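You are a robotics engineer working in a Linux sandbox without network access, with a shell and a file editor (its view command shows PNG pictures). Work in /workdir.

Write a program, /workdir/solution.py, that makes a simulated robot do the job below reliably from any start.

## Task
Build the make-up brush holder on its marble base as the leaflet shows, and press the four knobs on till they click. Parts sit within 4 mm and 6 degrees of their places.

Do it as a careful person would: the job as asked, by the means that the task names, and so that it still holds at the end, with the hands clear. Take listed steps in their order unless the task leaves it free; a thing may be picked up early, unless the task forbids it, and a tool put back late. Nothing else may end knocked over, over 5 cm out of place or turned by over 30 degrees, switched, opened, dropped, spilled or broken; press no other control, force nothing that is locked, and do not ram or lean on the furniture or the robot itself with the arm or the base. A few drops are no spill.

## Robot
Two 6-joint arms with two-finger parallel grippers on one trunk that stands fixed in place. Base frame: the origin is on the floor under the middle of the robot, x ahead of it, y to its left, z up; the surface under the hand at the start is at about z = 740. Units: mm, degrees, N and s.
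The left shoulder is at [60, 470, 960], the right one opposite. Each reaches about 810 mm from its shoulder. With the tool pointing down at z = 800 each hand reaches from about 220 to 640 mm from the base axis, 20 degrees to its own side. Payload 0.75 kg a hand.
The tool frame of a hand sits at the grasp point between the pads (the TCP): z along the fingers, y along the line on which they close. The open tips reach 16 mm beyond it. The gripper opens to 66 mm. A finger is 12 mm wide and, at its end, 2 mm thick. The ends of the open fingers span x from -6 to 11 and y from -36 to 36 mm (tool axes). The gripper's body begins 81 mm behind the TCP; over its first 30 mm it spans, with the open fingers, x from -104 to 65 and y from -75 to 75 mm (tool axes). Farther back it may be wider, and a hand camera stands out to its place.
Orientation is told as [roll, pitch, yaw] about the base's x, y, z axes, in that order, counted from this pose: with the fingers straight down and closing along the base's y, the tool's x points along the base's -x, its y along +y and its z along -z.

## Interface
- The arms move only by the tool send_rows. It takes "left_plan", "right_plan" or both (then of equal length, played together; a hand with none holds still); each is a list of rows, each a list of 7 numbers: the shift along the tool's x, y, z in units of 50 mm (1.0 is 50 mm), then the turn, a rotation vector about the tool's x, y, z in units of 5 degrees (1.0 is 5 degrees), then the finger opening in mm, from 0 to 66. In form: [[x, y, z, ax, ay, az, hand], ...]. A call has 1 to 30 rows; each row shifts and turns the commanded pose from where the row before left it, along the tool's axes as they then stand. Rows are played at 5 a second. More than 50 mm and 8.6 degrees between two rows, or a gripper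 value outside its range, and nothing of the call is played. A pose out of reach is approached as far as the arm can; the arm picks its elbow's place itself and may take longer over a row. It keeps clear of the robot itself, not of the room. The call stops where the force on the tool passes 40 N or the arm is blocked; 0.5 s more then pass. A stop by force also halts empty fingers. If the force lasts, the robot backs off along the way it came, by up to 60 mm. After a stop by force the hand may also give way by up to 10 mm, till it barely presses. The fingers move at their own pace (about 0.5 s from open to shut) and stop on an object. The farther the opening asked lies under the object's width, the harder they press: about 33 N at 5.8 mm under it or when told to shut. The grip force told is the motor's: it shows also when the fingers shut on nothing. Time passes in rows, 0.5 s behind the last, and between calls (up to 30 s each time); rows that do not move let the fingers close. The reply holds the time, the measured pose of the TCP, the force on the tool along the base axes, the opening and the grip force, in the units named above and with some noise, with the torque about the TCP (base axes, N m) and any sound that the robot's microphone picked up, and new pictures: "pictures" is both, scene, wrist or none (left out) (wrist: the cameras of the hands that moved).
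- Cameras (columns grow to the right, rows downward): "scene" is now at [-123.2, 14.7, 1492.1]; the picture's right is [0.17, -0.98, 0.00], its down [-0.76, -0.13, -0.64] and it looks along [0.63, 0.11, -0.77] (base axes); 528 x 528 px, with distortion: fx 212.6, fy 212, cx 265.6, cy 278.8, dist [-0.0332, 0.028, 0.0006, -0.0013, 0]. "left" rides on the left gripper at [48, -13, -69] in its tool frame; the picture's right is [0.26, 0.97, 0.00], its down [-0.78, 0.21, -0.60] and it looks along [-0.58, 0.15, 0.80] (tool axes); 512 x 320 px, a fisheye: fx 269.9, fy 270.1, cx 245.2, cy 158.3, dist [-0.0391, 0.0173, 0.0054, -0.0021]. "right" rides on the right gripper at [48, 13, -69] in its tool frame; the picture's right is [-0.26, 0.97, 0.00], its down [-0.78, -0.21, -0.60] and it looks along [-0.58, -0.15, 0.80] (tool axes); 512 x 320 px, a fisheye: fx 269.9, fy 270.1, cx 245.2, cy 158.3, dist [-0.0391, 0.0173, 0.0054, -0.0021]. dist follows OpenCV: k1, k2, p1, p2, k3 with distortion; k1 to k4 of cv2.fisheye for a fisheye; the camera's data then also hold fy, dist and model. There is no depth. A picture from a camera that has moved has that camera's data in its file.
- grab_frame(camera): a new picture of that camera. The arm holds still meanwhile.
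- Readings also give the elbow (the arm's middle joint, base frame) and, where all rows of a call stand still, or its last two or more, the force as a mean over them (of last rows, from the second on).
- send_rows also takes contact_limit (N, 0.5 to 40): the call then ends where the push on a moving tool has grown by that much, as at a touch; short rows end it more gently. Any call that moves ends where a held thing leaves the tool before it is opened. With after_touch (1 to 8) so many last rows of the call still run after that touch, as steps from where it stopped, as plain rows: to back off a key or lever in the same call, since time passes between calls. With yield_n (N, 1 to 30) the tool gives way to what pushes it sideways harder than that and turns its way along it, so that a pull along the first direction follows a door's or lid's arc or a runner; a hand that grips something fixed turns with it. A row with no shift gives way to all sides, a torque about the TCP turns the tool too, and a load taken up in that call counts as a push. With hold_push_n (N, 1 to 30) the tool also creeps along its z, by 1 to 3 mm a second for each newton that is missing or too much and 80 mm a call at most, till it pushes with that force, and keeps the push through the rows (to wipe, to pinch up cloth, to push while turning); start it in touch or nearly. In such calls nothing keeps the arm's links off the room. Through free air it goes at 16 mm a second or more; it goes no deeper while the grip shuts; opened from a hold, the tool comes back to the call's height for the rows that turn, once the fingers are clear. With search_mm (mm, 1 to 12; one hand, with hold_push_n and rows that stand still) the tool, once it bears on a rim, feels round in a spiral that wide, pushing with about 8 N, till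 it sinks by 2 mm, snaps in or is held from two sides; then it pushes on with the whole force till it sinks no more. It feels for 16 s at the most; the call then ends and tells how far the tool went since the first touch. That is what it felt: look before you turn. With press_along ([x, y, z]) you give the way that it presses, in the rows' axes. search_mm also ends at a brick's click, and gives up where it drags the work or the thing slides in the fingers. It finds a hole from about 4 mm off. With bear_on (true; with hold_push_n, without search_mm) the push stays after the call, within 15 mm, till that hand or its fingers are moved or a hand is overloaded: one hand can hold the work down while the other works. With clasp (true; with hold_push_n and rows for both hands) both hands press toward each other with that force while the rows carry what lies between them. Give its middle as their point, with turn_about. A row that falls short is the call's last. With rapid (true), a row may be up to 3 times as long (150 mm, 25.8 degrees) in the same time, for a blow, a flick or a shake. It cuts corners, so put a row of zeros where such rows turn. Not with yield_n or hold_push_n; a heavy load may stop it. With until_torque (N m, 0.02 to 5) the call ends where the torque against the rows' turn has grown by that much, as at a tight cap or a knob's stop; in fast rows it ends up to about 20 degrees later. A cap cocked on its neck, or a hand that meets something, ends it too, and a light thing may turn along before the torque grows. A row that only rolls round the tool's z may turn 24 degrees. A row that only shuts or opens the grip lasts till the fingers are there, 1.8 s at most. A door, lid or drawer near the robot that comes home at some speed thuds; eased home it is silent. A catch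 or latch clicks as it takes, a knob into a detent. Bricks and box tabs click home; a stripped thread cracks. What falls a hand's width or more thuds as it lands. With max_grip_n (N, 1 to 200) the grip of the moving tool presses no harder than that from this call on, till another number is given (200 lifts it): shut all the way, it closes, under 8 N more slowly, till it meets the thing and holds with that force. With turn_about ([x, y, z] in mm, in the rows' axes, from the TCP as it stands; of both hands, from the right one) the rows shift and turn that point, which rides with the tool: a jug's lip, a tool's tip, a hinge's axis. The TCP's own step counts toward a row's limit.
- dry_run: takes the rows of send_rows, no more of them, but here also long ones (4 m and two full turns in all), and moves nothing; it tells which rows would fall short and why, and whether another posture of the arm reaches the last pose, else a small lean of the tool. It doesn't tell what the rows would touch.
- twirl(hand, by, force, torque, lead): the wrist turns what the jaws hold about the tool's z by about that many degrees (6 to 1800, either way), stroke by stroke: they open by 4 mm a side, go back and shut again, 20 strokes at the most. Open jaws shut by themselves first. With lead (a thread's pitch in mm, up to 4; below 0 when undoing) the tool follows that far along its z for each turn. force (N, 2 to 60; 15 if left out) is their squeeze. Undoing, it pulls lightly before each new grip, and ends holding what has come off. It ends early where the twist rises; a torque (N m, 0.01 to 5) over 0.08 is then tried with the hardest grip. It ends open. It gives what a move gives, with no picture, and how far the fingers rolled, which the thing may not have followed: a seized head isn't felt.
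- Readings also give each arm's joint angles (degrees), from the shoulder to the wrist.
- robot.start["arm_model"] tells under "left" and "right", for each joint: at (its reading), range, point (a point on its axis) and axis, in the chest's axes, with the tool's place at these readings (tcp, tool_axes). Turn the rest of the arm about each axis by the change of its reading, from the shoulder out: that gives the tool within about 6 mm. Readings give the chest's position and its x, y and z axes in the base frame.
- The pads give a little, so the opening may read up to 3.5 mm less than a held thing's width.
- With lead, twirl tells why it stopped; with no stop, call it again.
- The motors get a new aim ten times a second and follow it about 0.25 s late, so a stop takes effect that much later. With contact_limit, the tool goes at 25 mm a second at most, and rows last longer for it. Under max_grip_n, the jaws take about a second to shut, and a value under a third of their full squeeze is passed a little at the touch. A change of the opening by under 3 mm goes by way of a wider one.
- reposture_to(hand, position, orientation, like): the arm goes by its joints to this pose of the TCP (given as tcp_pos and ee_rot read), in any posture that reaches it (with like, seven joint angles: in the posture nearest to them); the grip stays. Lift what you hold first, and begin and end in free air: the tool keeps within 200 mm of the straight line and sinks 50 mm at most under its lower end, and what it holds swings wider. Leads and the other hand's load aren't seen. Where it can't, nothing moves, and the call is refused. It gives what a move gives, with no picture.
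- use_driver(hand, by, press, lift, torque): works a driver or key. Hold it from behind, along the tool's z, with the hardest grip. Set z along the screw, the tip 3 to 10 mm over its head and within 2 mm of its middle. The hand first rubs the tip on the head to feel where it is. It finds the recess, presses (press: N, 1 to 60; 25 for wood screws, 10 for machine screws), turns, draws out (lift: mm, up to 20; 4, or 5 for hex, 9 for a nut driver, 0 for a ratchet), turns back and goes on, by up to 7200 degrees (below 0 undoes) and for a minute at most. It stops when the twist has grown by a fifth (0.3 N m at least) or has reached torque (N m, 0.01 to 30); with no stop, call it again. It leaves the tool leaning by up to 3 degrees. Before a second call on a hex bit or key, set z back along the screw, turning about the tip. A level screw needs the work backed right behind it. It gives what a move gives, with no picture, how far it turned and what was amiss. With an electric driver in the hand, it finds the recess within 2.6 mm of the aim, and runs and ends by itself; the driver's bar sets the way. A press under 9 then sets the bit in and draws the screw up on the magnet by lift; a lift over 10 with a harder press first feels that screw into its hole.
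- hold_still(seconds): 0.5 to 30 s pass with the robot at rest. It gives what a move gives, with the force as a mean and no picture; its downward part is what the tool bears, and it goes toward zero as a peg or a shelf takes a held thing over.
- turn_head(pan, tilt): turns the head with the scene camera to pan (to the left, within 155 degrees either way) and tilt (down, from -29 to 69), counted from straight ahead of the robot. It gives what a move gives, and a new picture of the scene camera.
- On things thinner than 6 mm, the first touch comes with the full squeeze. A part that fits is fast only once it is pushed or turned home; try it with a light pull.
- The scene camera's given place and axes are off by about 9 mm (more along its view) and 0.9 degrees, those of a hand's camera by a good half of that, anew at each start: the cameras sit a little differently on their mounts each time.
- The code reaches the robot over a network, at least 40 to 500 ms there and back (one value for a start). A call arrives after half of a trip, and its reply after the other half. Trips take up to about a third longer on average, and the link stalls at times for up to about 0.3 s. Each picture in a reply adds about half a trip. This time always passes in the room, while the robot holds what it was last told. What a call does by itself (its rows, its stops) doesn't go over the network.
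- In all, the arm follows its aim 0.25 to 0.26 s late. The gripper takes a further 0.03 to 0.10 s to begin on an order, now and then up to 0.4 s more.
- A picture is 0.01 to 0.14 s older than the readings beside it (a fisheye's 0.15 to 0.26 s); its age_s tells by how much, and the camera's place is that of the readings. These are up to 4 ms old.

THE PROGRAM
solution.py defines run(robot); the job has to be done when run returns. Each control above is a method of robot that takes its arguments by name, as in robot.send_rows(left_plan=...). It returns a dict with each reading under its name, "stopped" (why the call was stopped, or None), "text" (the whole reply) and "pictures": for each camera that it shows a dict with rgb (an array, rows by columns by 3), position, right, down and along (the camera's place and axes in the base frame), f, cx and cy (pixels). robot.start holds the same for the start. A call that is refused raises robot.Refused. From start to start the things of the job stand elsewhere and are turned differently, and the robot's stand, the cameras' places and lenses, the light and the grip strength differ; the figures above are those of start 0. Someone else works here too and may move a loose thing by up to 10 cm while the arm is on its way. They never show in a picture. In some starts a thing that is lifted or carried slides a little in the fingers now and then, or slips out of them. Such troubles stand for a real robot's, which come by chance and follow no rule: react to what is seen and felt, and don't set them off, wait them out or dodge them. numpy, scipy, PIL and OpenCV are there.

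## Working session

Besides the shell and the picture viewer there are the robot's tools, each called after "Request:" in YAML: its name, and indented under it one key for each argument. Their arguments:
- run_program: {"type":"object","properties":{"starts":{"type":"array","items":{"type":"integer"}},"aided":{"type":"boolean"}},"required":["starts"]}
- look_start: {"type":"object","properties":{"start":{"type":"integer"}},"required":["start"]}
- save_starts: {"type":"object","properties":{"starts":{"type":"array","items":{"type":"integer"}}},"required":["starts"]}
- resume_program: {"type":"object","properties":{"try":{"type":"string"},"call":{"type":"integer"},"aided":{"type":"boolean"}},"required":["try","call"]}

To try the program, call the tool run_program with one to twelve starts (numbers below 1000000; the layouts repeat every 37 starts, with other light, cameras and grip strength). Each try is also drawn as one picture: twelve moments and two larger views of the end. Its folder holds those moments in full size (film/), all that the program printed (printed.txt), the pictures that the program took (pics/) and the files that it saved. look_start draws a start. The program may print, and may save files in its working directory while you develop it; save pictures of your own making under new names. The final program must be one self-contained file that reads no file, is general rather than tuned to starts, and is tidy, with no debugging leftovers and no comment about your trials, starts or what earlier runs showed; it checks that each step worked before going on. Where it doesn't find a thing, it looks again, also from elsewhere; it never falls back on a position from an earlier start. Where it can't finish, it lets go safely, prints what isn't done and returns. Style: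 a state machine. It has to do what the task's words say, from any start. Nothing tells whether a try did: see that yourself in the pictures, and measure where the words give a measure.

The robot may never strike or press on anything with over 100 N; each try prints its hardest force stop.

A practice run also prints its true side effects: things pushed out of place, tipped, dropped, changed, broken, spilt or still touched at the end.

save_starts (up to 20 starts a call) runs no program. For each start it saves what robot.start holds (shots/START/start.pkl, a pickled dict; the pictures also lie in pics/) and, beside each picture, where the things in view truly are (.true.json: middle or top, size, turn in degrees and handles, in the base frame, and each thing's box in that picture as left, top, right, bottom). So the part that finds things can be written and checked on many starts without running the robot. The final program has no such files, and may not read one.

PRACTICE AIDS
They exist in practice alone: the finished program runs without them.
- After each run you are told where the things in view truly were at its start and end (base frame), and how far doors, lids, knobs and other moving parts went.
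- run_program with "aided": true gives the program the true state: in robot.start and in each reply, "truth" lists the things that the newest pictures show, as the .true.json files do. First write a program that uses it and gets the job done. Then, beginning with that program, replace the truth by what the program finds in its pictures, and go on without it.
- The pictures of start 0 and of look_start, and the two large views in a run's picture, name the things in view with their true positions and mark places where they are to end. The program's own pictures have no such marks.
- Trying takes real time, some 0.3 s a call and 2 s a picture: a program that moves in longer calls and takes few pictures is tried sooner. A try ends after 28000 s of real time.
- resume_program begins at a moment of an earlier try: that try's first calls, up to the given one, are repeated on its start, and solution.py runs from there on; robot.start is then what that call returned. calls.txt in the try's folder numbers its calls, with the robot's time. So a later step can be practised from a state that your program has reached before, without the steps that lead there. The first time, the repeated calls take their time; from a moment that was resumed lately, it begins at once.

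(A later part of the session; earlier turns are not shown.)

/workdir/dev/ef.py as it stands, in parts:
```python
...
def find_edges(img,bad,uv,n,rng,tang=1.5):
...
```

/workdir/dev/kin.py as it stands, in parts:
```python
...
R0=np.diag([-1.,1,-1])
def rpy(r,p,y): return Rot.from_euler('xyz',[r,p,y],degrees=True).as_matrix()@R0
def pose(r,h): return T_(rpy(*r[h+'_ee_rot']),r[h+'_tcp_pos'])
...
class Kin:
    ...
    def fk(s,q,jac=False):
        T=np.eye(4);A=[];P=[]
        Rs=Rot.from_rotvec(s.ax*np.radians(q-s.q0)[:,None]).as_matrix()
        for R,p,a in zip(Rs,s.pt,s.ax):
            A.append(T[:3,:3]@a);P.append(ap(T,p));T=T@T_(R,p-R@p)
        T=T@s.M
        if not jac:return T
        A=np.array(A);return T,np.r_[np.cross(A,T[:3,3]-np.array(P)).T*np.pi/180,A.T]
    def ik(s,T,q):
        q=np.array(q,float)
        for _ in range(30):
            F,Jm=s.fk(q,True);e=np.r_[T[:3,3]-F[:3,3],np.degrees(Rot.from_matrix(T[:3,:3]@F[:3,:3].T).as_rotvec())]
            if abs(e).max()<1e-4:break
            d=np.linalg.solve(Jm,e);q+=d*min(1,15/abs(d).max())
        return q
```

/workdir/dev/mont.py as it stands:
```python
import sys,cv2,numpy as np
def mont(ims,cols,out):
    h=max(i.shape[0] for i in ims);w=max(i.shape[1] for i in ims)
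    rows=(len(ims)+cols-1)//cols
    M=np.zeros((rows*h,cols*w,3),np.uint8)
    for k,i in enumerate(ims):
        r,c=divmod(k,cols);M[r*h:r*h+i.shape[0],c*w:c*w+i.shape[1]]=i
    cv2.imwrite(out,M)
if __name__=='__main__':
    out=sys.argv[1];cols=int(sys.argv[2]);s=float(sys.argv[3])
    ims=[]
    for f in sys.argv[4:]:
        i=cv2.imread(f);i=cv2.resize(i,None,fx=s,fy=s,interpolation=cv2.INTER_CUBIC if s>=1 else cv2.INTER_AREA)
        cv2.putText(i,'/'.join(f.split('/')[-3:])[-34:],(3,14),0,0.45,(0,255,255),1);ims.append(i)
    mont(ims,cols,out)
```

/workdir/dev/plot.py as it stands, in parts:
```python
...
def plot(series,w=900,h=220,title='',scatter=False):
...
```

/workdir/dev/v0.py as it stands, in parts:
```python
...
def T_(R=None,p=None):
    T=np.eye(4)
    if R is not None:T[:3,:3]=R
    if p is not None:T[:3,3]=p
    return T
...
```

View /workdir/tmp/a.png

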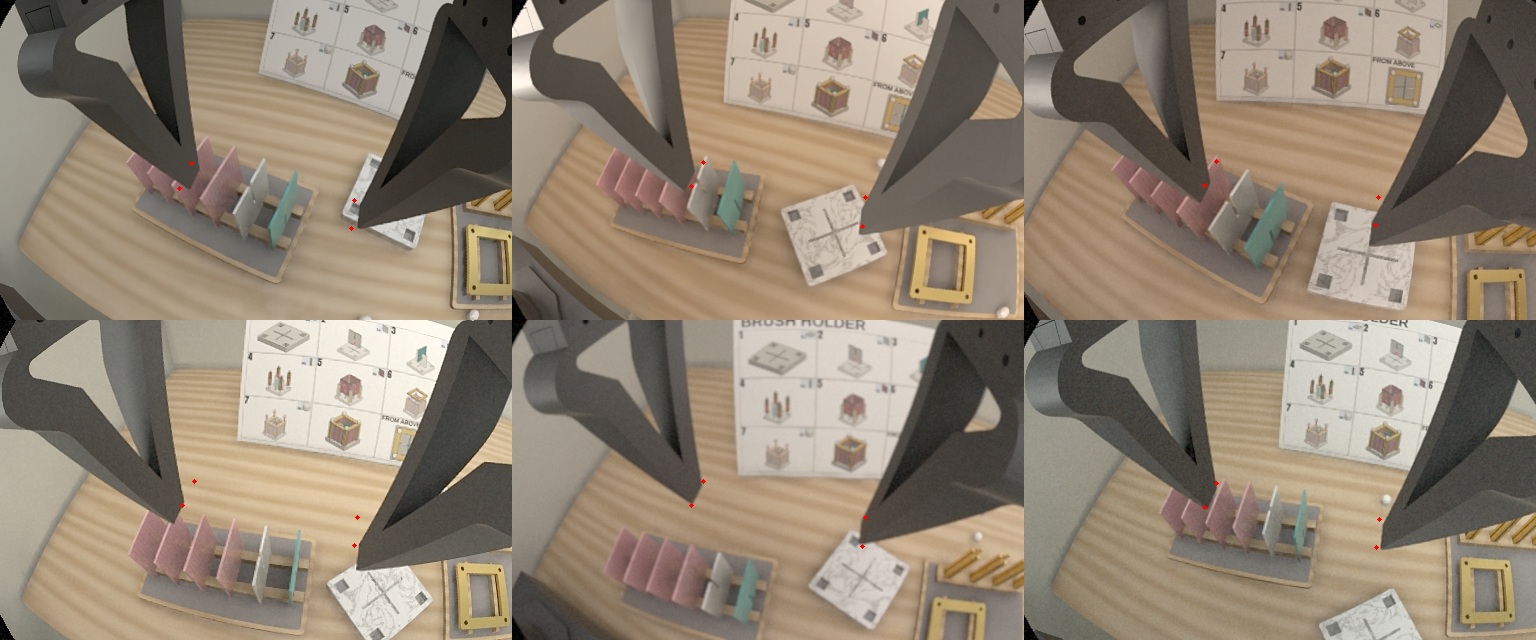

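```bash
cd /workdir; (cat dev/v0.py; grep -v '^from v0' dev/kin.py; cat <<'E'
def rows(A,B,w,step=40,astep=7,n=None):
    rv=Rot.from_matrix(A[:3,:3].T@B[:3,:3]).as_rotvec();d=B[:3,3]-A[:3,3]
    if n is None: n=int(max(1,np.ceil(np.linalg.norm(d)/step),np.ceil(np.degrees(np.linalg.norm(rv))/astep)))
    out=[];R=A[:3,:3]
    for i in range(n):
        out.append([float(v) for v in (*(R.T@d/n/50),*(np.degrees(rv)/n/5),w)])
        R=R@Rot.from_rotvec(rv/n).as_matrix()
    return out
def to_rpy(R): return Rot.from_matrix(R@R0).as_euler('xyz',degrees=True)
class Arm:
    def __init__(s,robot,h,log):
        s.r=robot;s.h=h;s.K=Kin(robot.start,h);s.last=robot.start;s.cmd=pose(s.last,h);s.w=66;s.log=log
    def rep(s,T):
        s.last=s.r.reposture_to(hand=s.h,position=[float(v) for v in T[:3,3]],orientation=[float(v) for v in to_rpy(T[:3,:3])]);s.cmd=T
    def q(s): return s.K.ik(pose(s.last,s.h),np.array(s.last[s.h+'_joint angles'])[J])
    def go(s,*Ts,w=None,tag='',n=None,step=40,**k):
        if w is not None:s.w=w
        pl=[]
        for T in Ts: pl+=rows(s.cmd,T,s.w,step=step,n=n);s.cmd=T
        while pl:
            s.last=s.r.send_rows(**{s.h+'_plan':pl[:30]},**k);pl=pl[30:]
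            if s.last['stopped']:
                print(tag,s.last['stopped']);s.cmd=pose(s.last,s.h);break
        s.log.append((tag,s.h,s.cmd,s.last))
    def pic(s,tag,cam=None):
        s.last=s.r.hold_still(seconds=0.5)
        r=s.r.grab_frame(camera=cam or s.h)
        s.log.append((tag,cam or s.h,s.cmd,{**s.last,'pictures':r['pictures'],'truth':r.get('truth')}))
E
) > dev/lib1.py; cat dev/lib1.py > solution.py; cat >> solution.py <<'E'
def run(robot):
    log=[];L=Arm(robot,'left',log);R=Arm(robot,'right',log)
    R.rep(T_(rpy(0,0,0),[420,-380,860]));L.rep(T_(rpy(0,0,0),[400,120,960]))
    L.go(T_(rpy(0,0,0),[470,300,900]),T_(rpy(0,0,0),[470,300,850]))
    for w in (66,50,35,20,8,0):
        for a in (L,R): a.go(a.cmd,a.cmd,a.cmd,w=w);a.pic('finger')
    for a in (L,R): a.go(a.cmd,a.cmd,w=40)
    # look at the right gripper from the left camera
    L.go(T_(rpy(0,0,0),[470,300,1000]));L.go(T_(rpy(0,-40,-90),[330,150,1040]),w=66)
    R.go(T_(rpy(0,0,0),[420,-380,1000]))
    for yaw in (0,45,90,135,180):
        R.go(T_(rpy(0,0,yaw),[330,-60,980]));L.pic('grip')
    R.go(T_(rpy(0,0,90),[330,-100,1000]),T_(rpy(0,0,0),[330,-300,1000]))
    A=T_(rpy(0,0,-20),[380,90,860]);L.go(A)
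    u=np.array([320,-380,0.]);u/=np.linalg.norm(u)
    for i in range(1,41):L.go(T_(A[:3,:3],A[:3,3]+u*(5+0.25*i)),tag='rad')
    q=L.K.ik(L.cmd,L.q())
    for i in list(range(20))+list(range(20,-1,-1)):L.go(L.K.fk(q+np.array([0,0,0,0,0.1*i,0])),tag='j5')
    for i in list(range(20))+list(range(20,-1,-1)):L.go(L.K.fk(q+np.array([0,0,0,0.1*i,0,0])),tag='j4')
    rng=np.random.default_rng(0);dl=np.array([0.25,0.95,0.75,0.25,0.35,0.3])
    for k in range(40):
        T=T_(A[:3,:3],A[:3,3]+rng.uniform(-5,5,3));q=L.K.ik(T,q)
        if k<20: amp=np.linspace(1.7,0.5,12)*(-1)**np.arange(12)
        else: amp=np.repeat(np.linspace(1.5,0.7,10)*(-1)**np.arange(10),2)
        L.go(*[L.K.fk(q+a*dl) for a in amp],T,tag='dither')
    pickle.dump((robot.start,log),open('log.pkl','wb'))
E
```

```text
(no output)
```

Request:
run_program:
  starts: [4]
  aided: true

```text
start 4: the program ran to its end; ended at 332 s after 223 calls; force stops 0; side effects: none; picture: runs/005_start4/film.png
truly, at the start (base frame, mm): marble base middle [401.0, 61.0, 748.0], turned 67.0 degrees; pink pane middle [306.0, 412.0, 795.0], turned 6.0 degrees; pink pane middle [310.0, 372.0, 795.0], turned 6.0 degrees; pink pane middle [314.0, 332.0, 795.0], turned 6.0 degrees; pink pane middle [318.0, 292.0, 795.0], turned 6.0 degrees; white divider middle [322.0, 253.0, 793.0], turned 6.0 degrees; teal divider middle [326.0, 213.0, 793.0], turned 6.0 degrees; grooved post middle [430.0, -88.0, 808.0], turned -91.0 degrees; grooved post middle [429.0, -144.0, 808.0], turned -91.0 degrees; grooved post middle [428.0, -200.0, 808.0], turned -91.0 degrees; grooved post middle [427.0, -256.0, 808.0], turned -91.0 degrees; top frame middle [330.0, -115.0, 764.0], turned -91.0 degrees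; pearl knob middle [292.0, -223.0, 758.0], turned 46.0 degrees; pearl knob middle [520.0, -169.0, 749.0], turned -92.0 degrees; pearl knob middle [588.0, -194.0, 749.0], turned 72.0 degrees; post board middle [357.0, -170.0, 751.0], turned -91.0 degrees
truly, at the end (base frame, mm): marble base middle [401.0, 61.0, 748.0], turned 67.0 degrees; pink pane middle [306.0, 412.0, 795.0], turned 6.0 degrees; pink pane middle [310.0, 372.0, 795.0], turned 6.0 degrees; pink pane middle [314.0, 332.0, 795.0], turned 6.0 degrees; pink pane middle [318.0, 292.0, 795.0], turned 6.0 degrees; white divider middle [322.0, 253.0, 793.0], turned 6.0 degrees; teal divider middle [326.0, 213.0, 793.0], turned 6.0 degrees; grooved post middle [430.0, -88.0, 808.0], turned -91.0 degrees; grooved post middle [429.0, -144.0, 808.0], turned -91.0 degrees; grooved post middle [428.0, -200.0, 808.0], turned -91.0 degrees; grooved post middle [427.0, -256.0, 808.0], turned -91.0 degrees; top frame middle [330.0, -115.0, 764.0], turned -91.0 degrees; pearl knob middle [292.0, -223.0, 758.0], turned 46.0 degrees; pearl knob middle [520.0, -169.0, 749.0], turned -92.0 degrees; pearl knob middle [510.0, 60.0, 749.0], turned -124.0 degrees; pearl knob middle [588.0, -194.0, 749.0], turned 72.0 degrees
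```

```bash
cd /workdir; python - <<'E'
import sys,glob;sys.path.insert(0,'dev')
from lib1 import *
from plot import plot
from mont import mont
np.set_printoptions(precision=2,suppress=True,linewidth=150)
st,log=pickle.load(open(glob.glob('runs/005*/log.pkl')[0],'rb'))
K=Kin(st,'left');ims=[]
for t in ('rad','j5','j4','dither'):
    QC=[];QM=[];E=[]
    for tag,h,T,r in log:
        if tag!=t:continue
        q=np.array(r['left_joint angles'])[J];QM.append(K.ik(pose(r,'left'),q));QC.append(K.ik(T,q));E.append(pose(r,'left')[:3,3]-T[:3,3])
    QC,QM,E=map(np.array,(QC,QM,E))
    if t=='dither':
        ims+=[plot(list((QM-QC).T),title=t,w=800),plot(list((E-E.mean(0)).T),title=t,w=800)]
    else: ims+=[plot(list((QM-QM[0]).T),title=t+' meas',w=800),plot(list((QM-QC).T),title=t+' err',w=800)]
mont(ims,2,'tmp/a.png')
g=lambda p:(255*(p['rgb'][::-1,::-1,::-1]/255.)**0.6).astype(np.uint8)
mont([g(r['pictures'][h]) for tag,h,T,r in log if tag=='grip' or (tag=='finger' and h=='left')],4,'tmp/b.png')
E
```

```text
(no output)
```

View /workdir/tmp/a.png

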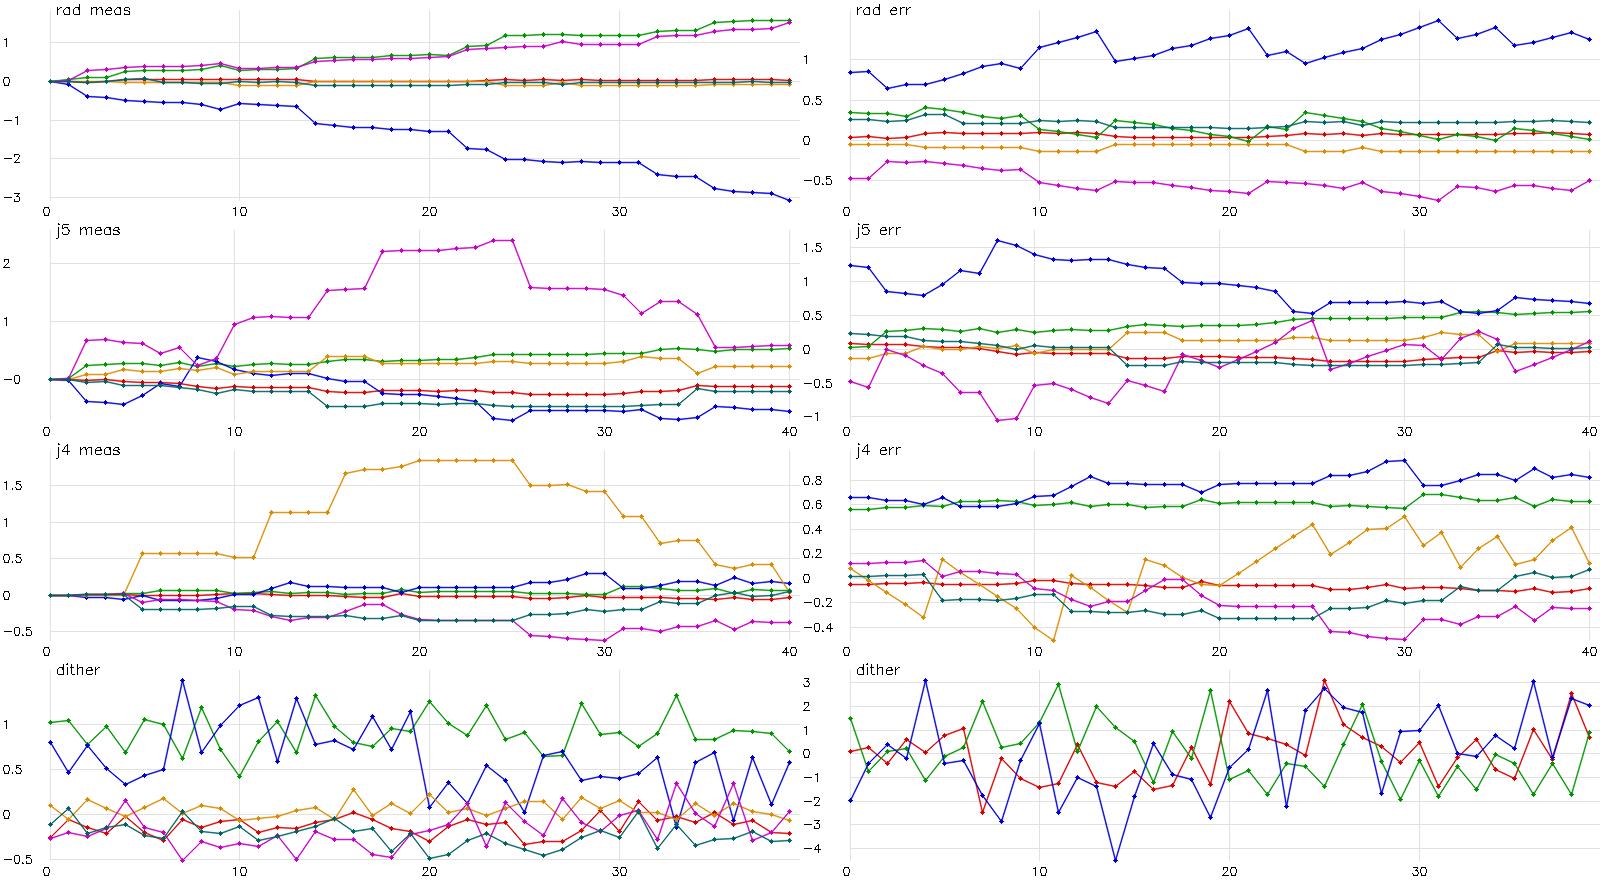

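View /workdir/tmp/b.png

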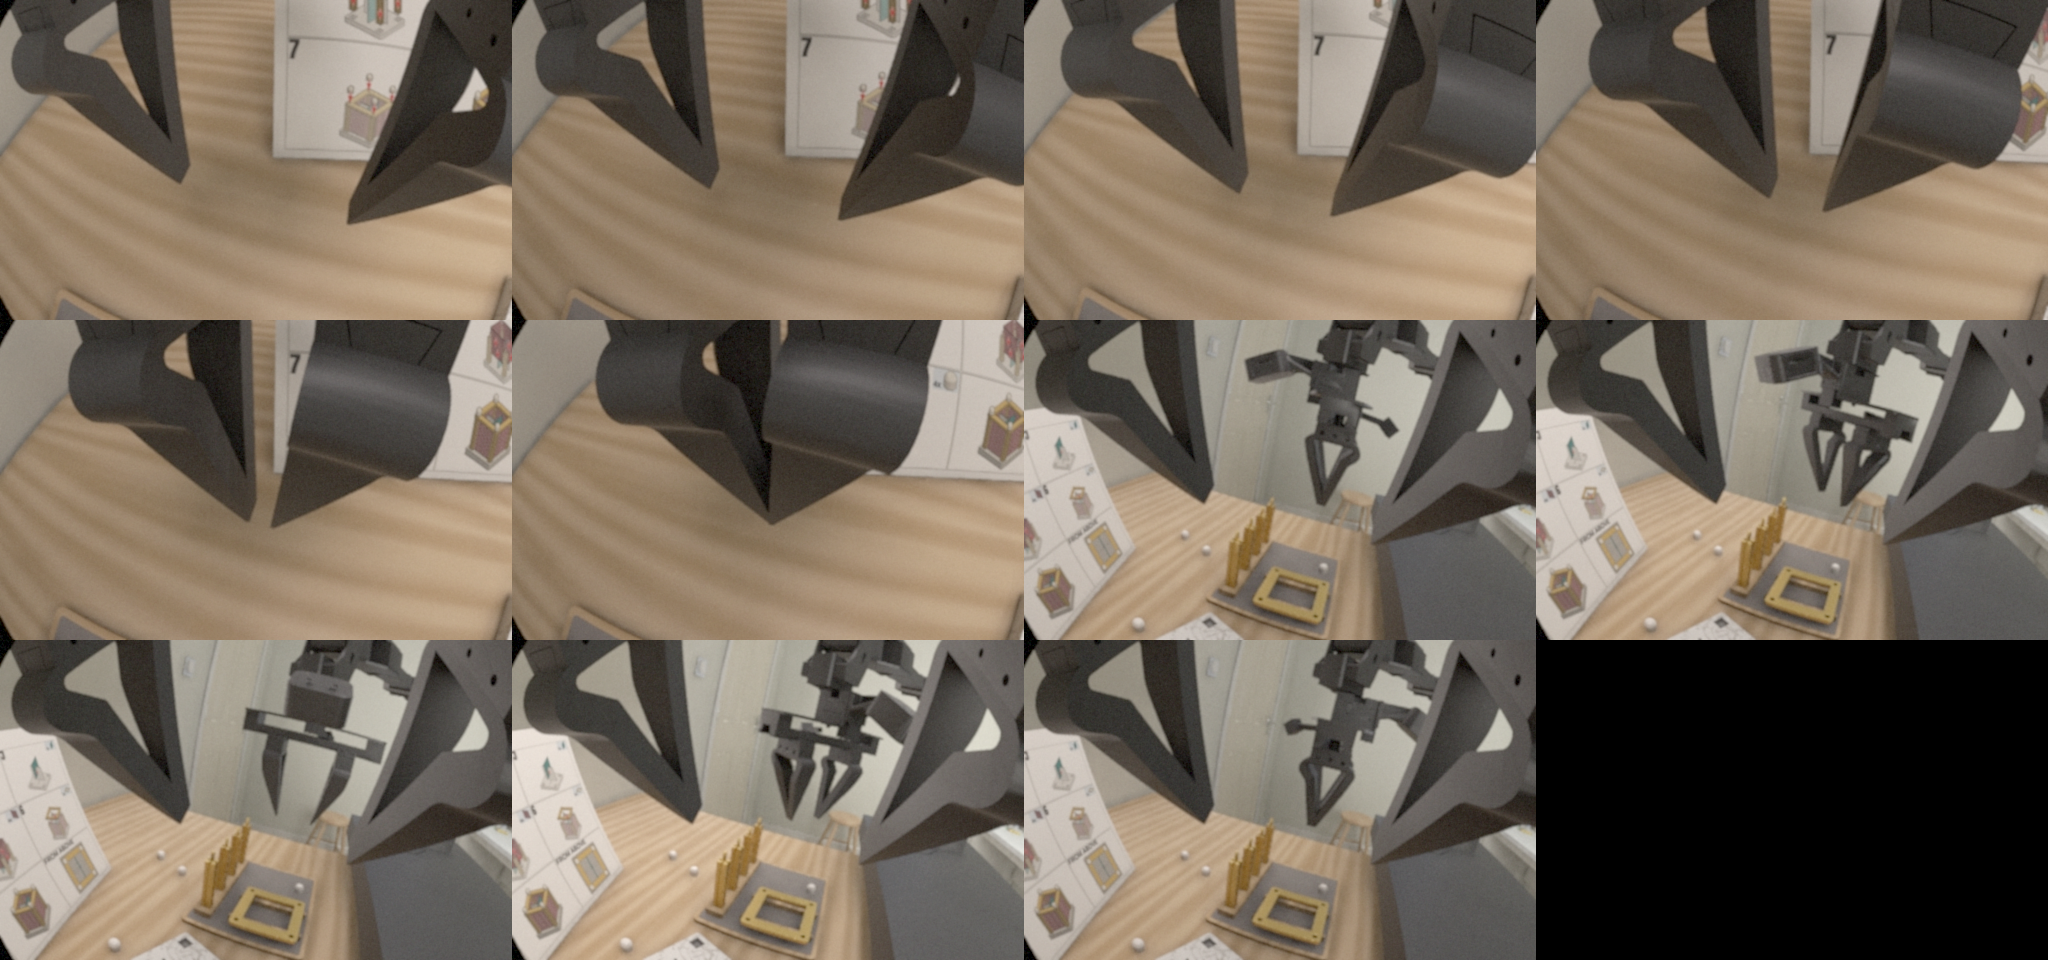

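```bash
cd /workdir; python - <<'E'
import sys,glob;sys.path.insert(0,'dev')
from lib1 import *
from mont import mont
st,log=pickle.load(open(glob.glob('runs/005*/log.pkl')[0],'rb'))
def big(p,s=3):
    im=cv2.resize((255*(p['rgb'][...,::-1]/255.)**0.55).astype(np.uint8),None,fx=s,fy=s,interpolation=cv2.INTER_CUBIC)
    for x in range(0,512,20):
        for y in range(0,320,20):cv2.circle(im,(x*s+1,y*s+1),1,(0,0,255),-1)
        cv2.putText(im,str(x),(x*s-10,im.shape[0]-4),0,0.4,(0,255,255))
    for y in range(0,320,20):cv2.putText(im,str(y),(0,y*s+4),0,0.4,(0,255,255))
    return im[240:]
F=[r for tag,h,T,r in log if tag=='finger' and h=='left']
print([r['left_width'] for r in F])
mont([big(F[0]['pictures']['left']),big(F[3]['pictures']['left'])],1,'tmp/a.png')
E
```

```text
[66.1, 50.0, 35.0, 19.9, 8.0, 0.0]
```

View /workdir/tmp/a.png

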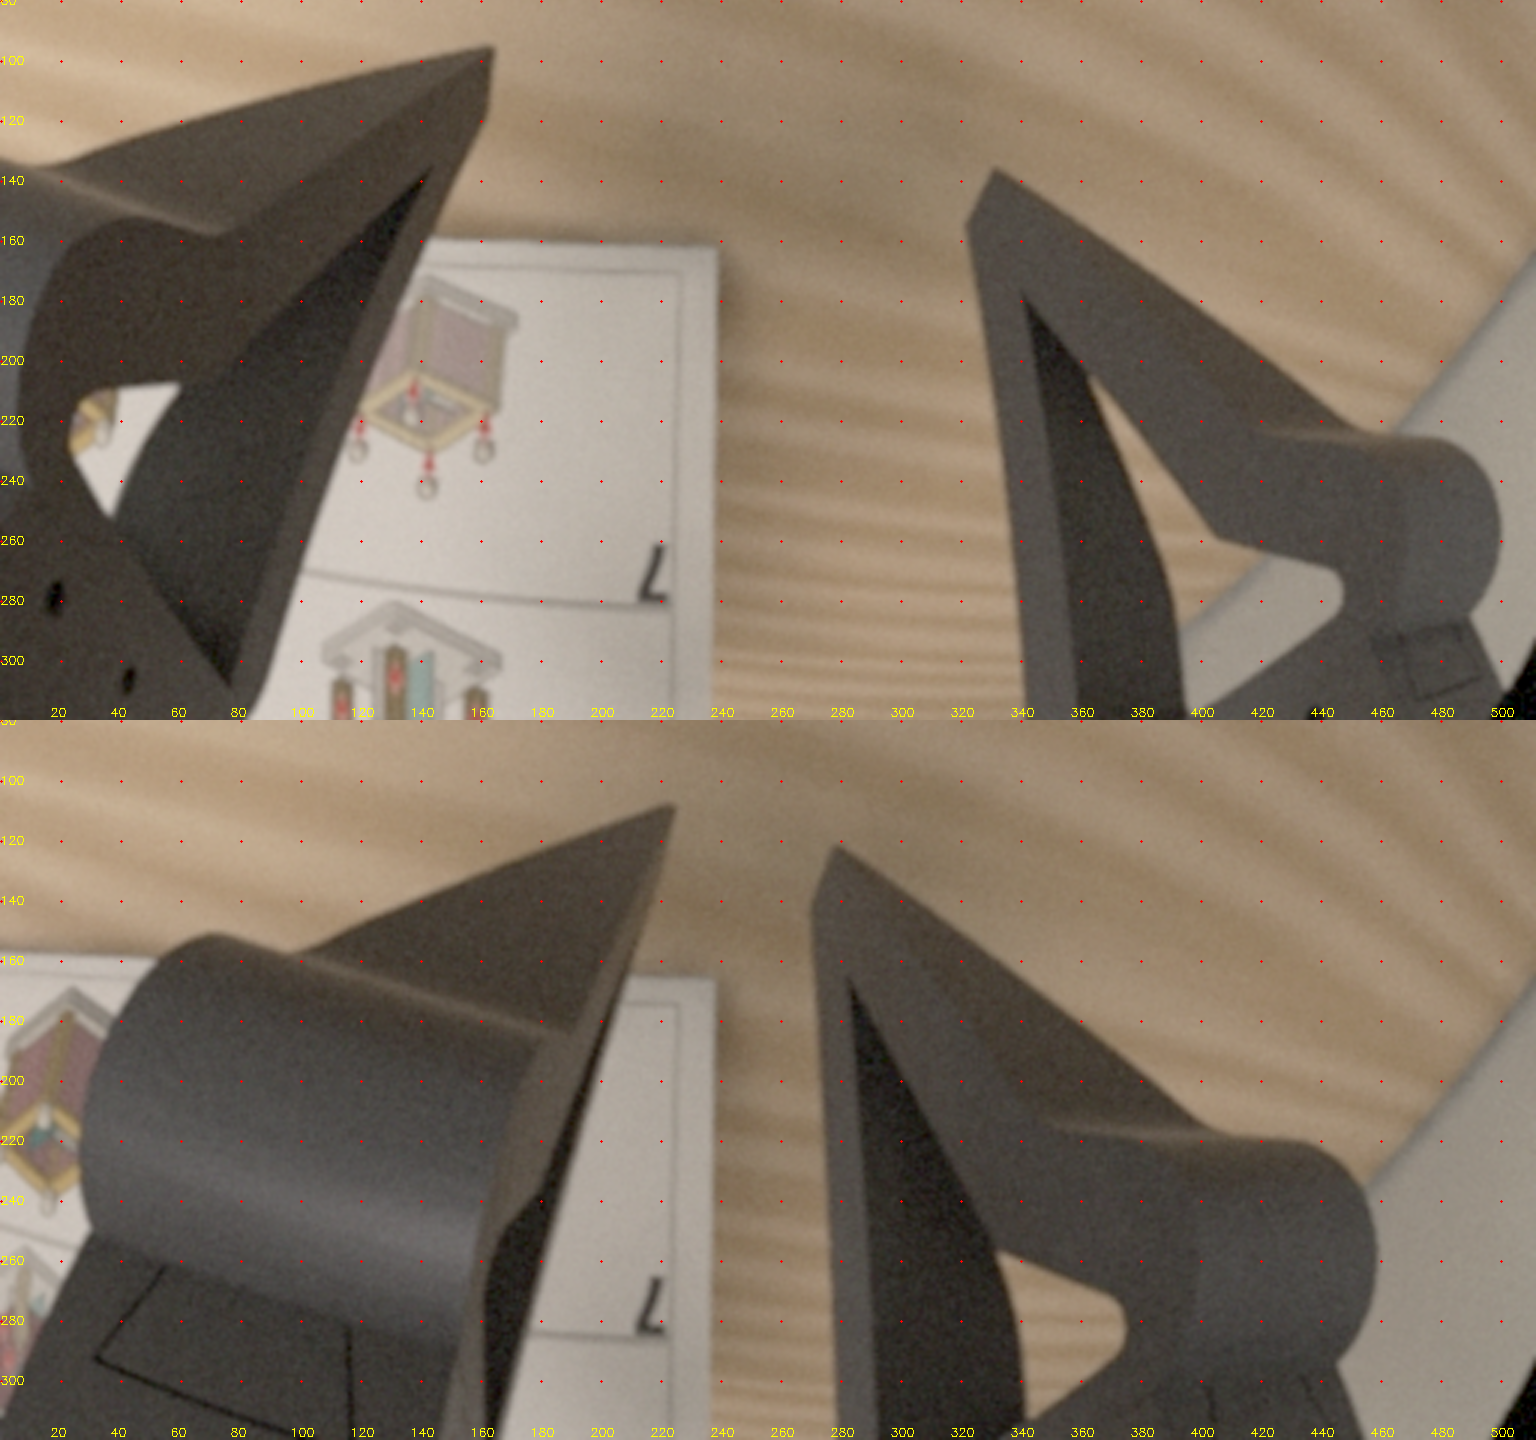

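```bash
cd /workdir; mkdir -p src; cat > src/a_geom.py <<'E'
"""Builds the make-up brush holder: dividers, posts, panes, frame and knobs on the marble base."""
import cv2
import numpy as np
from scipy.spatial.transform import Rotation

# ---------------------------------------------------------------- geometry

TABLE_Z = 740.0
DOWN = np.diag([-1.0, 1.0, -1.0])
UP = np.array([0.0, 0.0, 1.0])
RAD = np.pi / 180


def turn(vec):
    """Rotation matrix of a rotation vector in degrees."""
    return cv2.Rodrigues(np.asarray(vec, float) * RAD)[0]


def turn_of(R):
    """Rotation vector, in degrees, of a rotation matrix."""
    return Rotation.from_matrix(R).as_rotvec(degrees=True)


def frame(pos=(0, 0, 0), R=None, yaw=0.0):
    T = np.eye(4)
    T[:3, :3] = turn([0, 0, yaw]) if R is None else R
    T[:3, 3] = pos
    return T


def inverse(T):
    return frame(-T[:3, :3].T @ T[:3, 3], T[:3, :3].T)


def apply(T, points):
    return np.asarray(points, float) @ T[:3, :3].T + T[:3, 3]


def twist(v):
    return frame(v[:3], turn(v[3:6]))


def twist_of(T):
    return np.r_[T[:3, 3], turn_of(T[:3, :3])]


def shifted(T, d):
    return frame(T[:3, 3] + d, T[:3, :3])


def gap(A, B):
    """Shift and turn, along the world's axes, that take pose A to pose B."""
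    return np.r_[B[:3, 3] - A[:3, 3], turn_of(B[:3, :3] @ A[:3, :3].T)]


def nudged(T, v):
    return frame(T[:3, 3] + v[:3], turn(v[3:6]) @ T[:3, :3])


def adjoint(T):
    """Maps a small twist in the frame T (mm, degrees) to the outer frame."""
    R, A = T[:3, :3], np.zeros((6, 6))
    A[:3, :3] = A[3:, 3:] = R
    A[:3, 3:] = np.cross(T[:3, 3], R.T).T * RAD
    return A


def norm(v):
    return float(np.linalg.norm(v))


def unit(v):
    v = np.asarray(v, float)
    return v / (np.linalg.norm(v, axis=-1, keepdims=True) + 1e-12)


def wrap(angle, period=360.0):
    return (angle + period / 2) % period - period / 2


def yaw_of(T):
    return np.degrees(np.arctan2(T[1, 0] - T[0, 1], T[0, 0] + T[1, 1]))


def lean_of(T):
    return np.degrees(np.arccos(np.clip(T[2, 2], -1, 1)))


def bearing(v):
    return np.degrees(np.arctan2(v[1], v[0]))


def hand_axes(heading, tilt=0.0):
    """Tool pointing down, its camera looking along heading, the fingers tilted that way."""
    return turn([0, 0, heading]) @ turn([0, -tilt, 0]) @ DOWN


def read_pose(reply, side):
    R = Rotation.from_euler("xyz", reply[side + "_ee_rot"], degrees=True).as_matrix()
    return frame(reply[side + "_tcp_pos"], R @ DOWN)


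def camera_pose(pic):
    u, _, v = np.linalg.svd(np.c_[pic["right"], pic["down"], pic["along"]])
    return frame(pic["position"], u @ v)


def project(pic, P):
    """Pixels of points given in the camera's frame."""
    k = pic["dist"]
    if pic["model"] == "fisheye":
        r = np.hypot(P[..., 0], P[..., 1]) + 1e-9
        t = np.minimum(np.arctan2(r, P[..., 2]), 1.6)
        s = t * t
        d = t * (1 + s * (k[0] + s * (k[1] + s * (k[2] + s * k[3])))) / r
        x, y = d * P[..., 0], d * P[..., 1]
    else:
        z = np.maximum(P[..., 2], 1e-3)
        a, b = P[..., 0] / z, P[..., 1] / z
        s = np.minimum(a * a + b * b, 4.0)
        d = 1 + s * (k[0] + s * (k[1] + s * k[4]))
        x = a * d + 2 * k[2] * a * b + k[3] * (s + 2 * a * a)
        y = b * d + 2 * k[3] * a * b + k[2] * (s + 2 * b * b)
    return np.stack([pic["f"] * x + pic["cx"], pic["fy"] * y + pic["cy"]], -1)


def rays(pic, uv):
    """Unit rays, in the camera's frame, through pixels."""
    K = np.array([[pic["f"], 0, pic["cx"]], [0, pic["fy"], pic["cy"]], [0, 0, 1.0]])
    uv = np.asarray(uv, float).reshape(-1, 1, 2)
    undo = cv2.fisheye.undistortPoints if pic["model"] == "fisheye" else cv2.undistortPoints
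    xy = undo(uv, K, np.asarray(pic["dist"], float)).reshape(-1, 2)
    return unit(np.c_[xy, np.ones(len(xy))])


def sample(image, uv, nearest=False, border=0):
    uv = uv.astype(np.float32)
    mode = cv2.INTER_NEAREST if nearest else cv2.INTER_LINEAR
    return cv2.remap(image, uv[..., 0], uv[..., 1], mode, borderValue=border)
E
python - <<'E'
import sys,glob,pickle;sys.path[:0]=['dev','src']
from a_geom import *
from scipy.optimize import least_squares
from ef import find_edges,seg_samples
np.set_printoptions(precision=2,suppress=True,linewidth=150)
st,log=pickle.load(open(glob.glob('runs/005*/log.pkl')[0],'rb'))
NOM={h:frame([48,s*13,-69],turn(v)) for h,s,v in (('left',-1,[-31.14,-23.97,72.46]),('right',1,[-25.67,-33.36,100.8]))}
p=st['pictures']['left']
# hand-clicked points, left camera
obs={'A':[(1,66,331,136),(1,20,278,121),(-1,66,164,95),(-1,20,224,107)],'B':[(1,66,322,155),(1,20,269,141),(-1,66,162,119)],
'E':[(1,66,340,176),(1,20,282,165),(-1,66,144,134)],'K':[(1,66,418,222),(1,20,348,214),(-1,66,72,158),(-1,20,191,185)],'H':[(1,66,405,259),(1,20,333,257),(-1,66,62,207)],
'N':[(1,66,490,285),(1,20,445,295),(-1,20,30,248)],'D':[(1,66,450,223),(1,20,403,216),(-1,66,15,135),(-1,20,97,158)]}
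names=list(obs)
def f(v):
    X=inverse(NOM['left']@twist(v[:6]));r=[v[:3]/3*.3,v[3:6]/.3*.3]
    for i,n in enumerate(names):
        P=v[6+3*i:9+3*i]
        for s,w,a,b in obs[n]:r.append(project(p,apply(X,[P[0],s*(P[1]+w/2),P[2]]))-[a,b])
    r.append([(v[8]-16)*2,(v[6]+v[9])*1]);return np.concatenate(r)
s=least_squares(f,np.r_[np.zeros(6),np.tile([5.,0,0],len(names))]);print(s.x[:6],s.fun.std())
for i,n in enumerate(names):print(n,s.x[6+3*i:9+3*i])
C=NOM['left']@twist(s.x[:6])
def onplane(uv,y):
    d=rays(p,uv)@C[:3,:3].T;return C[:3,3]+d*((y-C[1,3])/d[:,1])[:,None]
print('far inner',onplane([(342,320),(335,240)],33),onplane([(84,320),(112,230)],-33))
print('knuckle inner',onplane([(455,228),(466,245),(467,265),(462,285)],33))
print('knuckle outer',onplane([(480,226),(494,236),(500,255),(497,272),(490,285),(500,310)],33+14))
E
```

```text
[-1.29  2.19 -3.5  -0.05  0.22 -0.17] 0.7282625735009517
A [ 4.16  0.43 16.01]
B [-4.16 -0.73 13.24]
E [-1.91  1.8  -2.46]
K [ 15.8    5.37 -39.43]
H [  4.42   8.28 -42.48]
N [ 15.45  26.19 -59.27]
D [ 14.27  24.63 -36.12]
far inner [[-18.46  33.   -49.73]
 [-12.9   33.   -22.98]] [[ -9.25 -33.   -60.65]
 [ -7.47 -33.   -36.94]]
knuckle inner [[ 26.08  33.   -50.42]
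 [ 26.37  33.   -54.9 ]
 [ 24.62  33.   -58.2 ]
 [ 21.87  33.   -60.78]]
knuckle outer [[ 25.71  47.   -48.61]
 [ 27.37  47.   -53.14]
 [ 26.3   47.   -57.63]
 [ 23.74  47.   -60.26]
 [ 20.81  47.   -61.65]
 [ 20.51  47.   -67.97]]
```

```bash
cd /workdir; cat > dev/fing.py <<'E'
import sys,glob,pickle;sys.path[:0]=['dev','src']
from a_geom import *
from scipy.optimize import least_squares
from ef import find_edges
from mont import mont
np.set_printoptions(precision=2,suppress=True,linewidth=150)
st,log=pickle.load(open(glob.glob('runs/005*/log.pkl')[0],'rb'))
NOM={h:frame([48,s*13,-69],turn(v)) for h,s,v in (('left',-1,[-31.14,-23.97,72.46]),('right',1,[-25.67,-33.36,100.8]))}
views=[];keys=[]
for s in range(20):
    d=pickle.load(open(f'shots/{s}/start.pkl','rb'))
    for h in NOM:
        keys.append((s,h));views.append((len(keys)-1,h,66.,d['pictures'][h]))
for tag,h,T,r in log:
    if tag=='finger' and r[h+'_width']>15:views.append((keys.index((4,h)),h,r[h+'_width'],r['pictures'][h]))
# A B C A2 D
V0=np.array([[4.2,0,16],[-4.2,-0.3,13.5],[-18,6,-45],[4.2,1,16],[14.3,24.6,-36]]);SEG=[(0,1,5,.15,.85),(1,2,24,.04,1),(3,4,22,.04,.85)]
def pts(V,w):
    P=np.concatenate([V[a]+np.outer(np.linspace(t0,t1,n),V[b]-V[a]) for a,b,n,t0,t1 in SEG]);D=np.concatenate([np.tile(unit(V[b]-V[a]),(n,1)) for a,b,n,_,_ in SEG])
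    P=P+[0,w/2,0];m=np.array([1,-1,1]);return np.r_[P,P*m],np.r_[D,D*m]
def meas(view,m,V,rng):
    k,h,w,p=view;P,D=pts(V,w);X=inverse(NOM[h]@twist(m));uv=project(p,apply(X,P));d=unit(project(p,apply(X,P+.2*D))-uv);n=np.c_[-d[:,1],d[:,0]]
    img=cv2.GaussianBlur(p['rgb'].astype(np.float32),(0,0),0.7);o,g=find_edges(img,np.zeros(img.shape[:2],np.float32),uv,n,rng,2)
    return uv+n*o[:,None],n,g>6
def res(view,m,V,M):
    k,h,w,p=view;e,n,ok=M;return ((project(p,apply(inverse(NOM[h]@twist(m)),pts(V,w)[0]))-e)*n).sum(1)*ok
pri=np.array([3,3,3,.3,.3,.3]);mounts=np.zeros((len(keys),6));V=V0.copy()
rng=np.random.default_rng(0)
for k,(s,h) in enumerate(keys):
    view=views[k];p=view[3];g=cv2.GaussianBlur(p['rgb'].astype(np.float32).mean(-1),(0,0),2.5);g=np.log(g+10)
    P,D=pts(V,66);best=[]
    c=np.array([0,0,-20.]);
    X=inverse(NOM[h]);uv=project(p,apply(X,P));d=unit(project(p,apply(X,P+.2*D))-uv);n=np.c_[-d[:,1],d[:,0]]
    cen=np.repeat(project(p,apply(X,[[0,42,-15],[0,-42,-15]])),len(P)//2,0);n*=np.sign(((uv-cen)*n).sum(1))[:,None]
    t=rng.normal(0,3.5,(6000,3));U=project(p,apply(X,P)[None]-t[:,None])
    sc=np.clip(sample(g,U+2*n)-sample(g,U-2*n),-.3,.3)*((U[...,1]<315)&(U[...,0]>4)&(U[...,0]<508));mounts[k,:3]=t[sc.sum(1).argmax()]
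for r in (5,4,3,2,2):
    Ms=[meas(v,mounts[v[0]],V,r) for v in views]
    for k in range(len(keys)):
        mounts[k]=least_squares(lambda m:np.concatenate([res(v,m,V,M) for v,M in zip(views,Ms) if v[0]==k]+[m/pri*.7]),mounts[k],loss='cauchy',f_scale=r/4).x
    n=len(keys)
    def f(x):
        Vv=x[:15].reshape(5,3);m=x[15:].reshape(n,6)
        return np.concatenate([res(v,m[v[0]],Vv,M)*(1 if keys[v[0]][0]!=4 else 1.5) for v,M in zip(views,Ms)]+[(m/pri*.7).ravel(),(Vv-V0).ravel()*.05,[(Vv[0,2]-16)*5,(Vv[3,2]-16)*5,(Vv[2,2]+45)*5,(Vv[4,2]+36)*5]])
    s=least_squares(f,np.r_[V.ravel(),mounts.ravel()],loss='cauchy',f_scale=r/4,max_nfev=6);V=s.x[:15].reshape(5,3);mounts=s.x[15:].reshape(n,6)
    print(r,np.median(abs(s.fun[s.fun!=0])))
print(V);print(mounts.mean(0),mounts.std(0));print([round(float(np.median(abs(res(v,mounts[v[0]],V,M))[M[2]])),2) for v,M in zip(views,Ms)])
pickle.dump((keys,mounts,V),open('tmp/fing.pkl','wb'))
for h in NOM:print(h,np.mean([np.linalg.norm(m[:3]) for m,k in zip(mounts,keys) if k[1]==h]),mounts[keys.index((4,h))])
E
python dev/fing.py
```

```text
5 0.36502011805430623
4 0.20996429187031074
3 0.086895481818282
2 0.07321021139701331
2 0.07123346552221221
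[[-13.4    2.02  16.01]
 [ -1.94   0.45  10.43]
 [-22.7    6.26 -46.06]
 [  9.24   1.77  16.  ]
 [ 19.57  24.43 -36.  ]]
[ 0.33 -0.03  0.63 -0.04  0.04 -0.13] [3.55 2.79 6.9  0.29 1.04 0.63]
[0.08, 0.07, 0.06, 0.05, 0.06, 0.05, 0.07, 0.05, 0.05, 0.09, 0.06, 0.04, 0.05, 0.06, 0.1, 0.04, 0.05, 0.06, 0.04, 0.07, 0.06, 0.11, 0.06, 0.06, 0.07, 0.11, 0.06, 0.06, 0.09, 0.07, 0.05, 0.07, 0.06, 0.09, 0.06, 0.07, 0.06, 0.07, 0.05, 0.05, 0.07, 0.07, 0.06, 0.04, 0.04, 0.06, 0.07, 0.1]
left 7.729904962035905 [-0.53 -1.28 -7.03  0.23  0.5  -0.1 ]
right 6.94643836307573 [ 0.1  -1.47  1.81 -0.76 -0.28 -0.18]
```

```bash
cd /workdir; python - <<'E'
import re
s=open('dev/fing.py').read()
s=s.replace("(Vv-V0).ravel()*.05,","(Vv-V0).ravel()*.05,[(Vv[0,0]-4.2)*30,(Vv[1,2]-13.5)*30],").replace("(0,1,5,.15,.85)","(0,1,5,.2,.8)").replace("t=rng.normal(0,3.5,(6000,3))","t=rng.normal(0,4,(12000,3))").replace("(Vv[0,2]-16)*5","(Vv[0,2]-16)*30").replace("(Vv[3,2]-16)*5","(Vv[3,2]-16)*30")
s+='''
mc=np.array([np.r_[m[:3],m[3:]] for m in mounts]);print(np.sort(mc[:,2]))
ims=[]
for v in [views[i] for i in np.argsort(mc[:,2])[[0,1,-2,-1]]]+views[-3:-1]:
    k,h,w,p=v;im=(255*(p['rgb'][...,::-1]/255.)**0.6).astype(np.uint8).copy()
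    for u in project(p,apply(inverse(NOM[h]@twist(mounts[k])),pts(V,w)[0])):cv2.circle(im,(int(round(u[0])),int(round(u[1]))),1,(0,0,255),-1)
    cv2.putText(im,str(mounts[k].round(1)),(5,15),0,.45,(0,255,255));ims.append(im)
mont(ims,3,'tmp/a.png')
'''
open('dev/fing.py','w').write(s)
E
python dev/fing.py | cut -c1-200
```

```text
5 0.34840196691574965
4 0.2653894482306587
3 0.09533524508464364
2 0.07183648183250423
2 0.07135627399945804
[[  4.2    0.04  14.19]
 [ -3.33  -0.02  14.07]
 [-25.48   6.2  -46.22]
 [  6.01   1.42  16.  ]
 [ 16.44  23.99 -36.  ]]
[-0.57  3.14  0.29 -0.13  0.38  0.02] [7.2  3.03 7.15 0.42 2.93 0.73]
[0.05, 0.07, 0.06, 0.06, 0.07, 0.06, 0.07, 0.06, 0.06, 0.1, 0.06, 0.05, 0.05, 0.08, 0.07, 0.04, 0.06, 0.06, 0.05, 0.05, 0.06, 0.07, 0.06, 0.06, 0.09, 0.09, 0.35, 0.07, 0.05, 0.09, 0.06, 0.06, 0.05, 0.
left 9.655320529613382 [-1.32  1.53 -6.08  0.18  0.5  -0.1 ]
right 8.412664390034035 [ 0.89  1.31  2.87 -0.82 -0.29 -0.17]
[-13.99 -12.96 -12.73 -10.6   -8.13  -6.19  -6.08  -5.98  -5.51  -4.33  -4.09  -4.08  -3.92  -3.72  -2.99  -2.03  -1.74  -0.84  -0.7   -0.     1.83
   2.7    2.78   2.87   2.97   3.06   3.4    3.82   4.04   4.36   4.48   4.49   4.65   5.59   6.57  10.28  10.85  12.95  14.3   16.3 ]
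```

View /workdir/tmp/a.png

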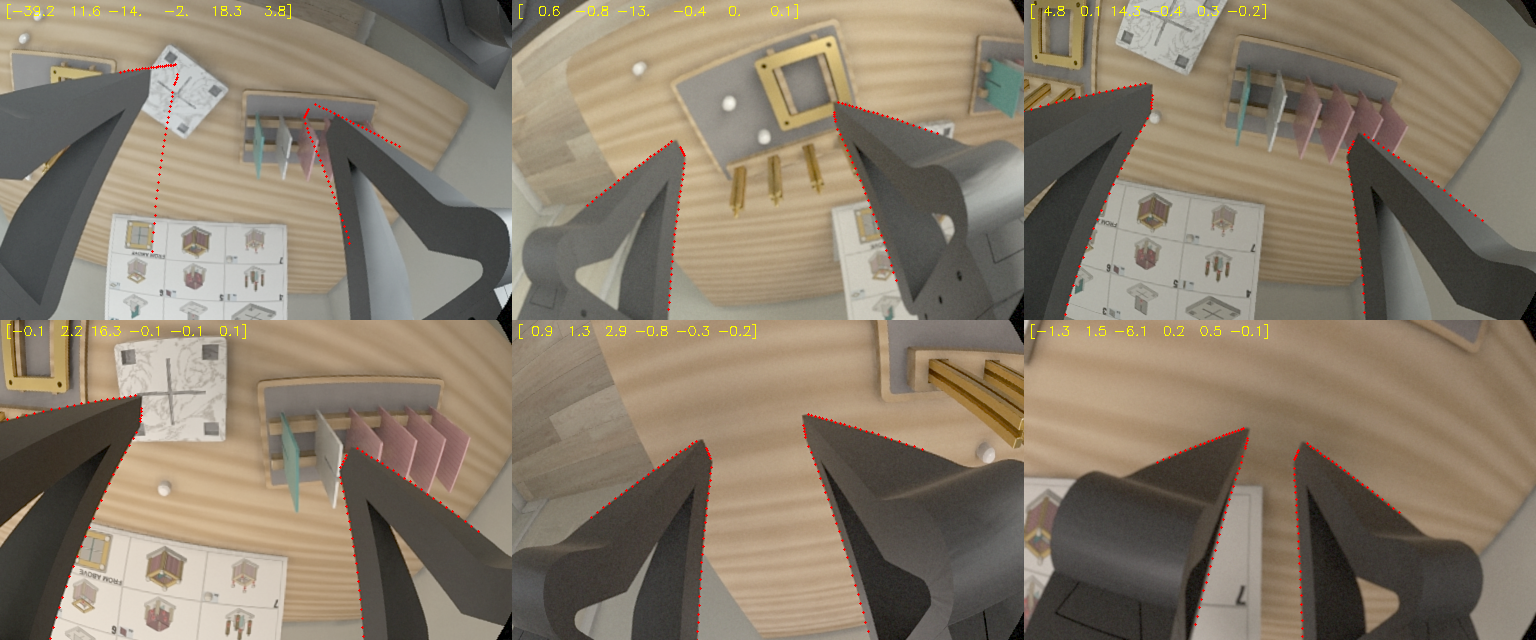

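```bash
cd /workdir; python - <<'E'
s=open('dev/fing.py').read()
s=s.replace("t=rng.normal(0,4,(12000,3))","t=rng.normal(0,1,(30000,3))*[3.5,3.5,9]").replace("pri=np.array([3,3,3,.3,.3,.3])","pri=np.array([2.5,2.5,7,.35,.35,.35])").replace("(Vv[0,0]-4.2)*30,(Vv[1,2]-13.5)*30","(Vv[0,0]-4.2)*3,(Vv[1,2]-Vv[0,2])*3").replace("(Vv[0,2]-16)*30","(Vv[0,2]-14)*1").replace("(Vv[3,2]-16)*30","(Vv[3,2]-Vv[0,2])*30").replace("for r in (5,4,3,2,2)","for r in (6,5,4,3,2,2,2)")
open('dev/fing.py','w').write(s)
E
python dev/fing.py | cut -c1-300
```

```text
6 0.42645135579700955
5 0.22987333752071726
4 0.11287946745785847
3 0.07914946456115668
2 0.07109633848165053
2 0.06897542028109452
2 0.06722614061587999
[[  0.98  -0.07  14.84]
 [ -1.53   0.02  14.81]
 [-23.5    6.15 -45.  ]
 [  7.81   1.24  17.34]
 [ 18.44  24.37 -36.  ]]
[ 0.13  1.38 -0.04 -0.05 -0.06 -0.08] [3.65 2.71 7.08 0.3  0.53 0.37]
[0.07, 0.06, 0.05, 0.06, 0.07, 0.06, 0.07, 0.05, 0.07, 0.09, 0.05, 0.08, 0.05, 0.06, 0.03, 0.04, 0.07, 0.05, 0.03, 0.05, 0.05, 0.06, 0.05, 0.05, 0.05, 0.09, 0.06, 0.06, 0.06, 0.06, 0.06, 0.05, 0.06, 0.09, 0.05, 0.06, 0.05, 0.07, 0.05, 0.07, 0.06, 0.06, 0.06, 0.04, 0.05, 0.08, 0.09, 0.09]
left 7.217364334216313 [-0.86 -0.35 -6.47  0.24  0.51 -0.1 ]
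right 8.296259449403948 [ 0.43 -0.57  2.46 -0.76 -0.3  -0.18]
[-13.41 -13.06 -11.62 -11.02  -8.51  -6.6   -6.47  -6.35  -5.95  -5.27  -4.72  -4.53  -4.45  -4.37  -4.15  -2.41  -2.18  -1.22  -1.07  -0.46   1.4
   2.27   2.46   2.55   2.58   2.96   3.61   3.62   3.96   4.07   4.1    4.28   4.57   5.18   6.19   9.86  10.42  12.53  13.92  15.86]
```

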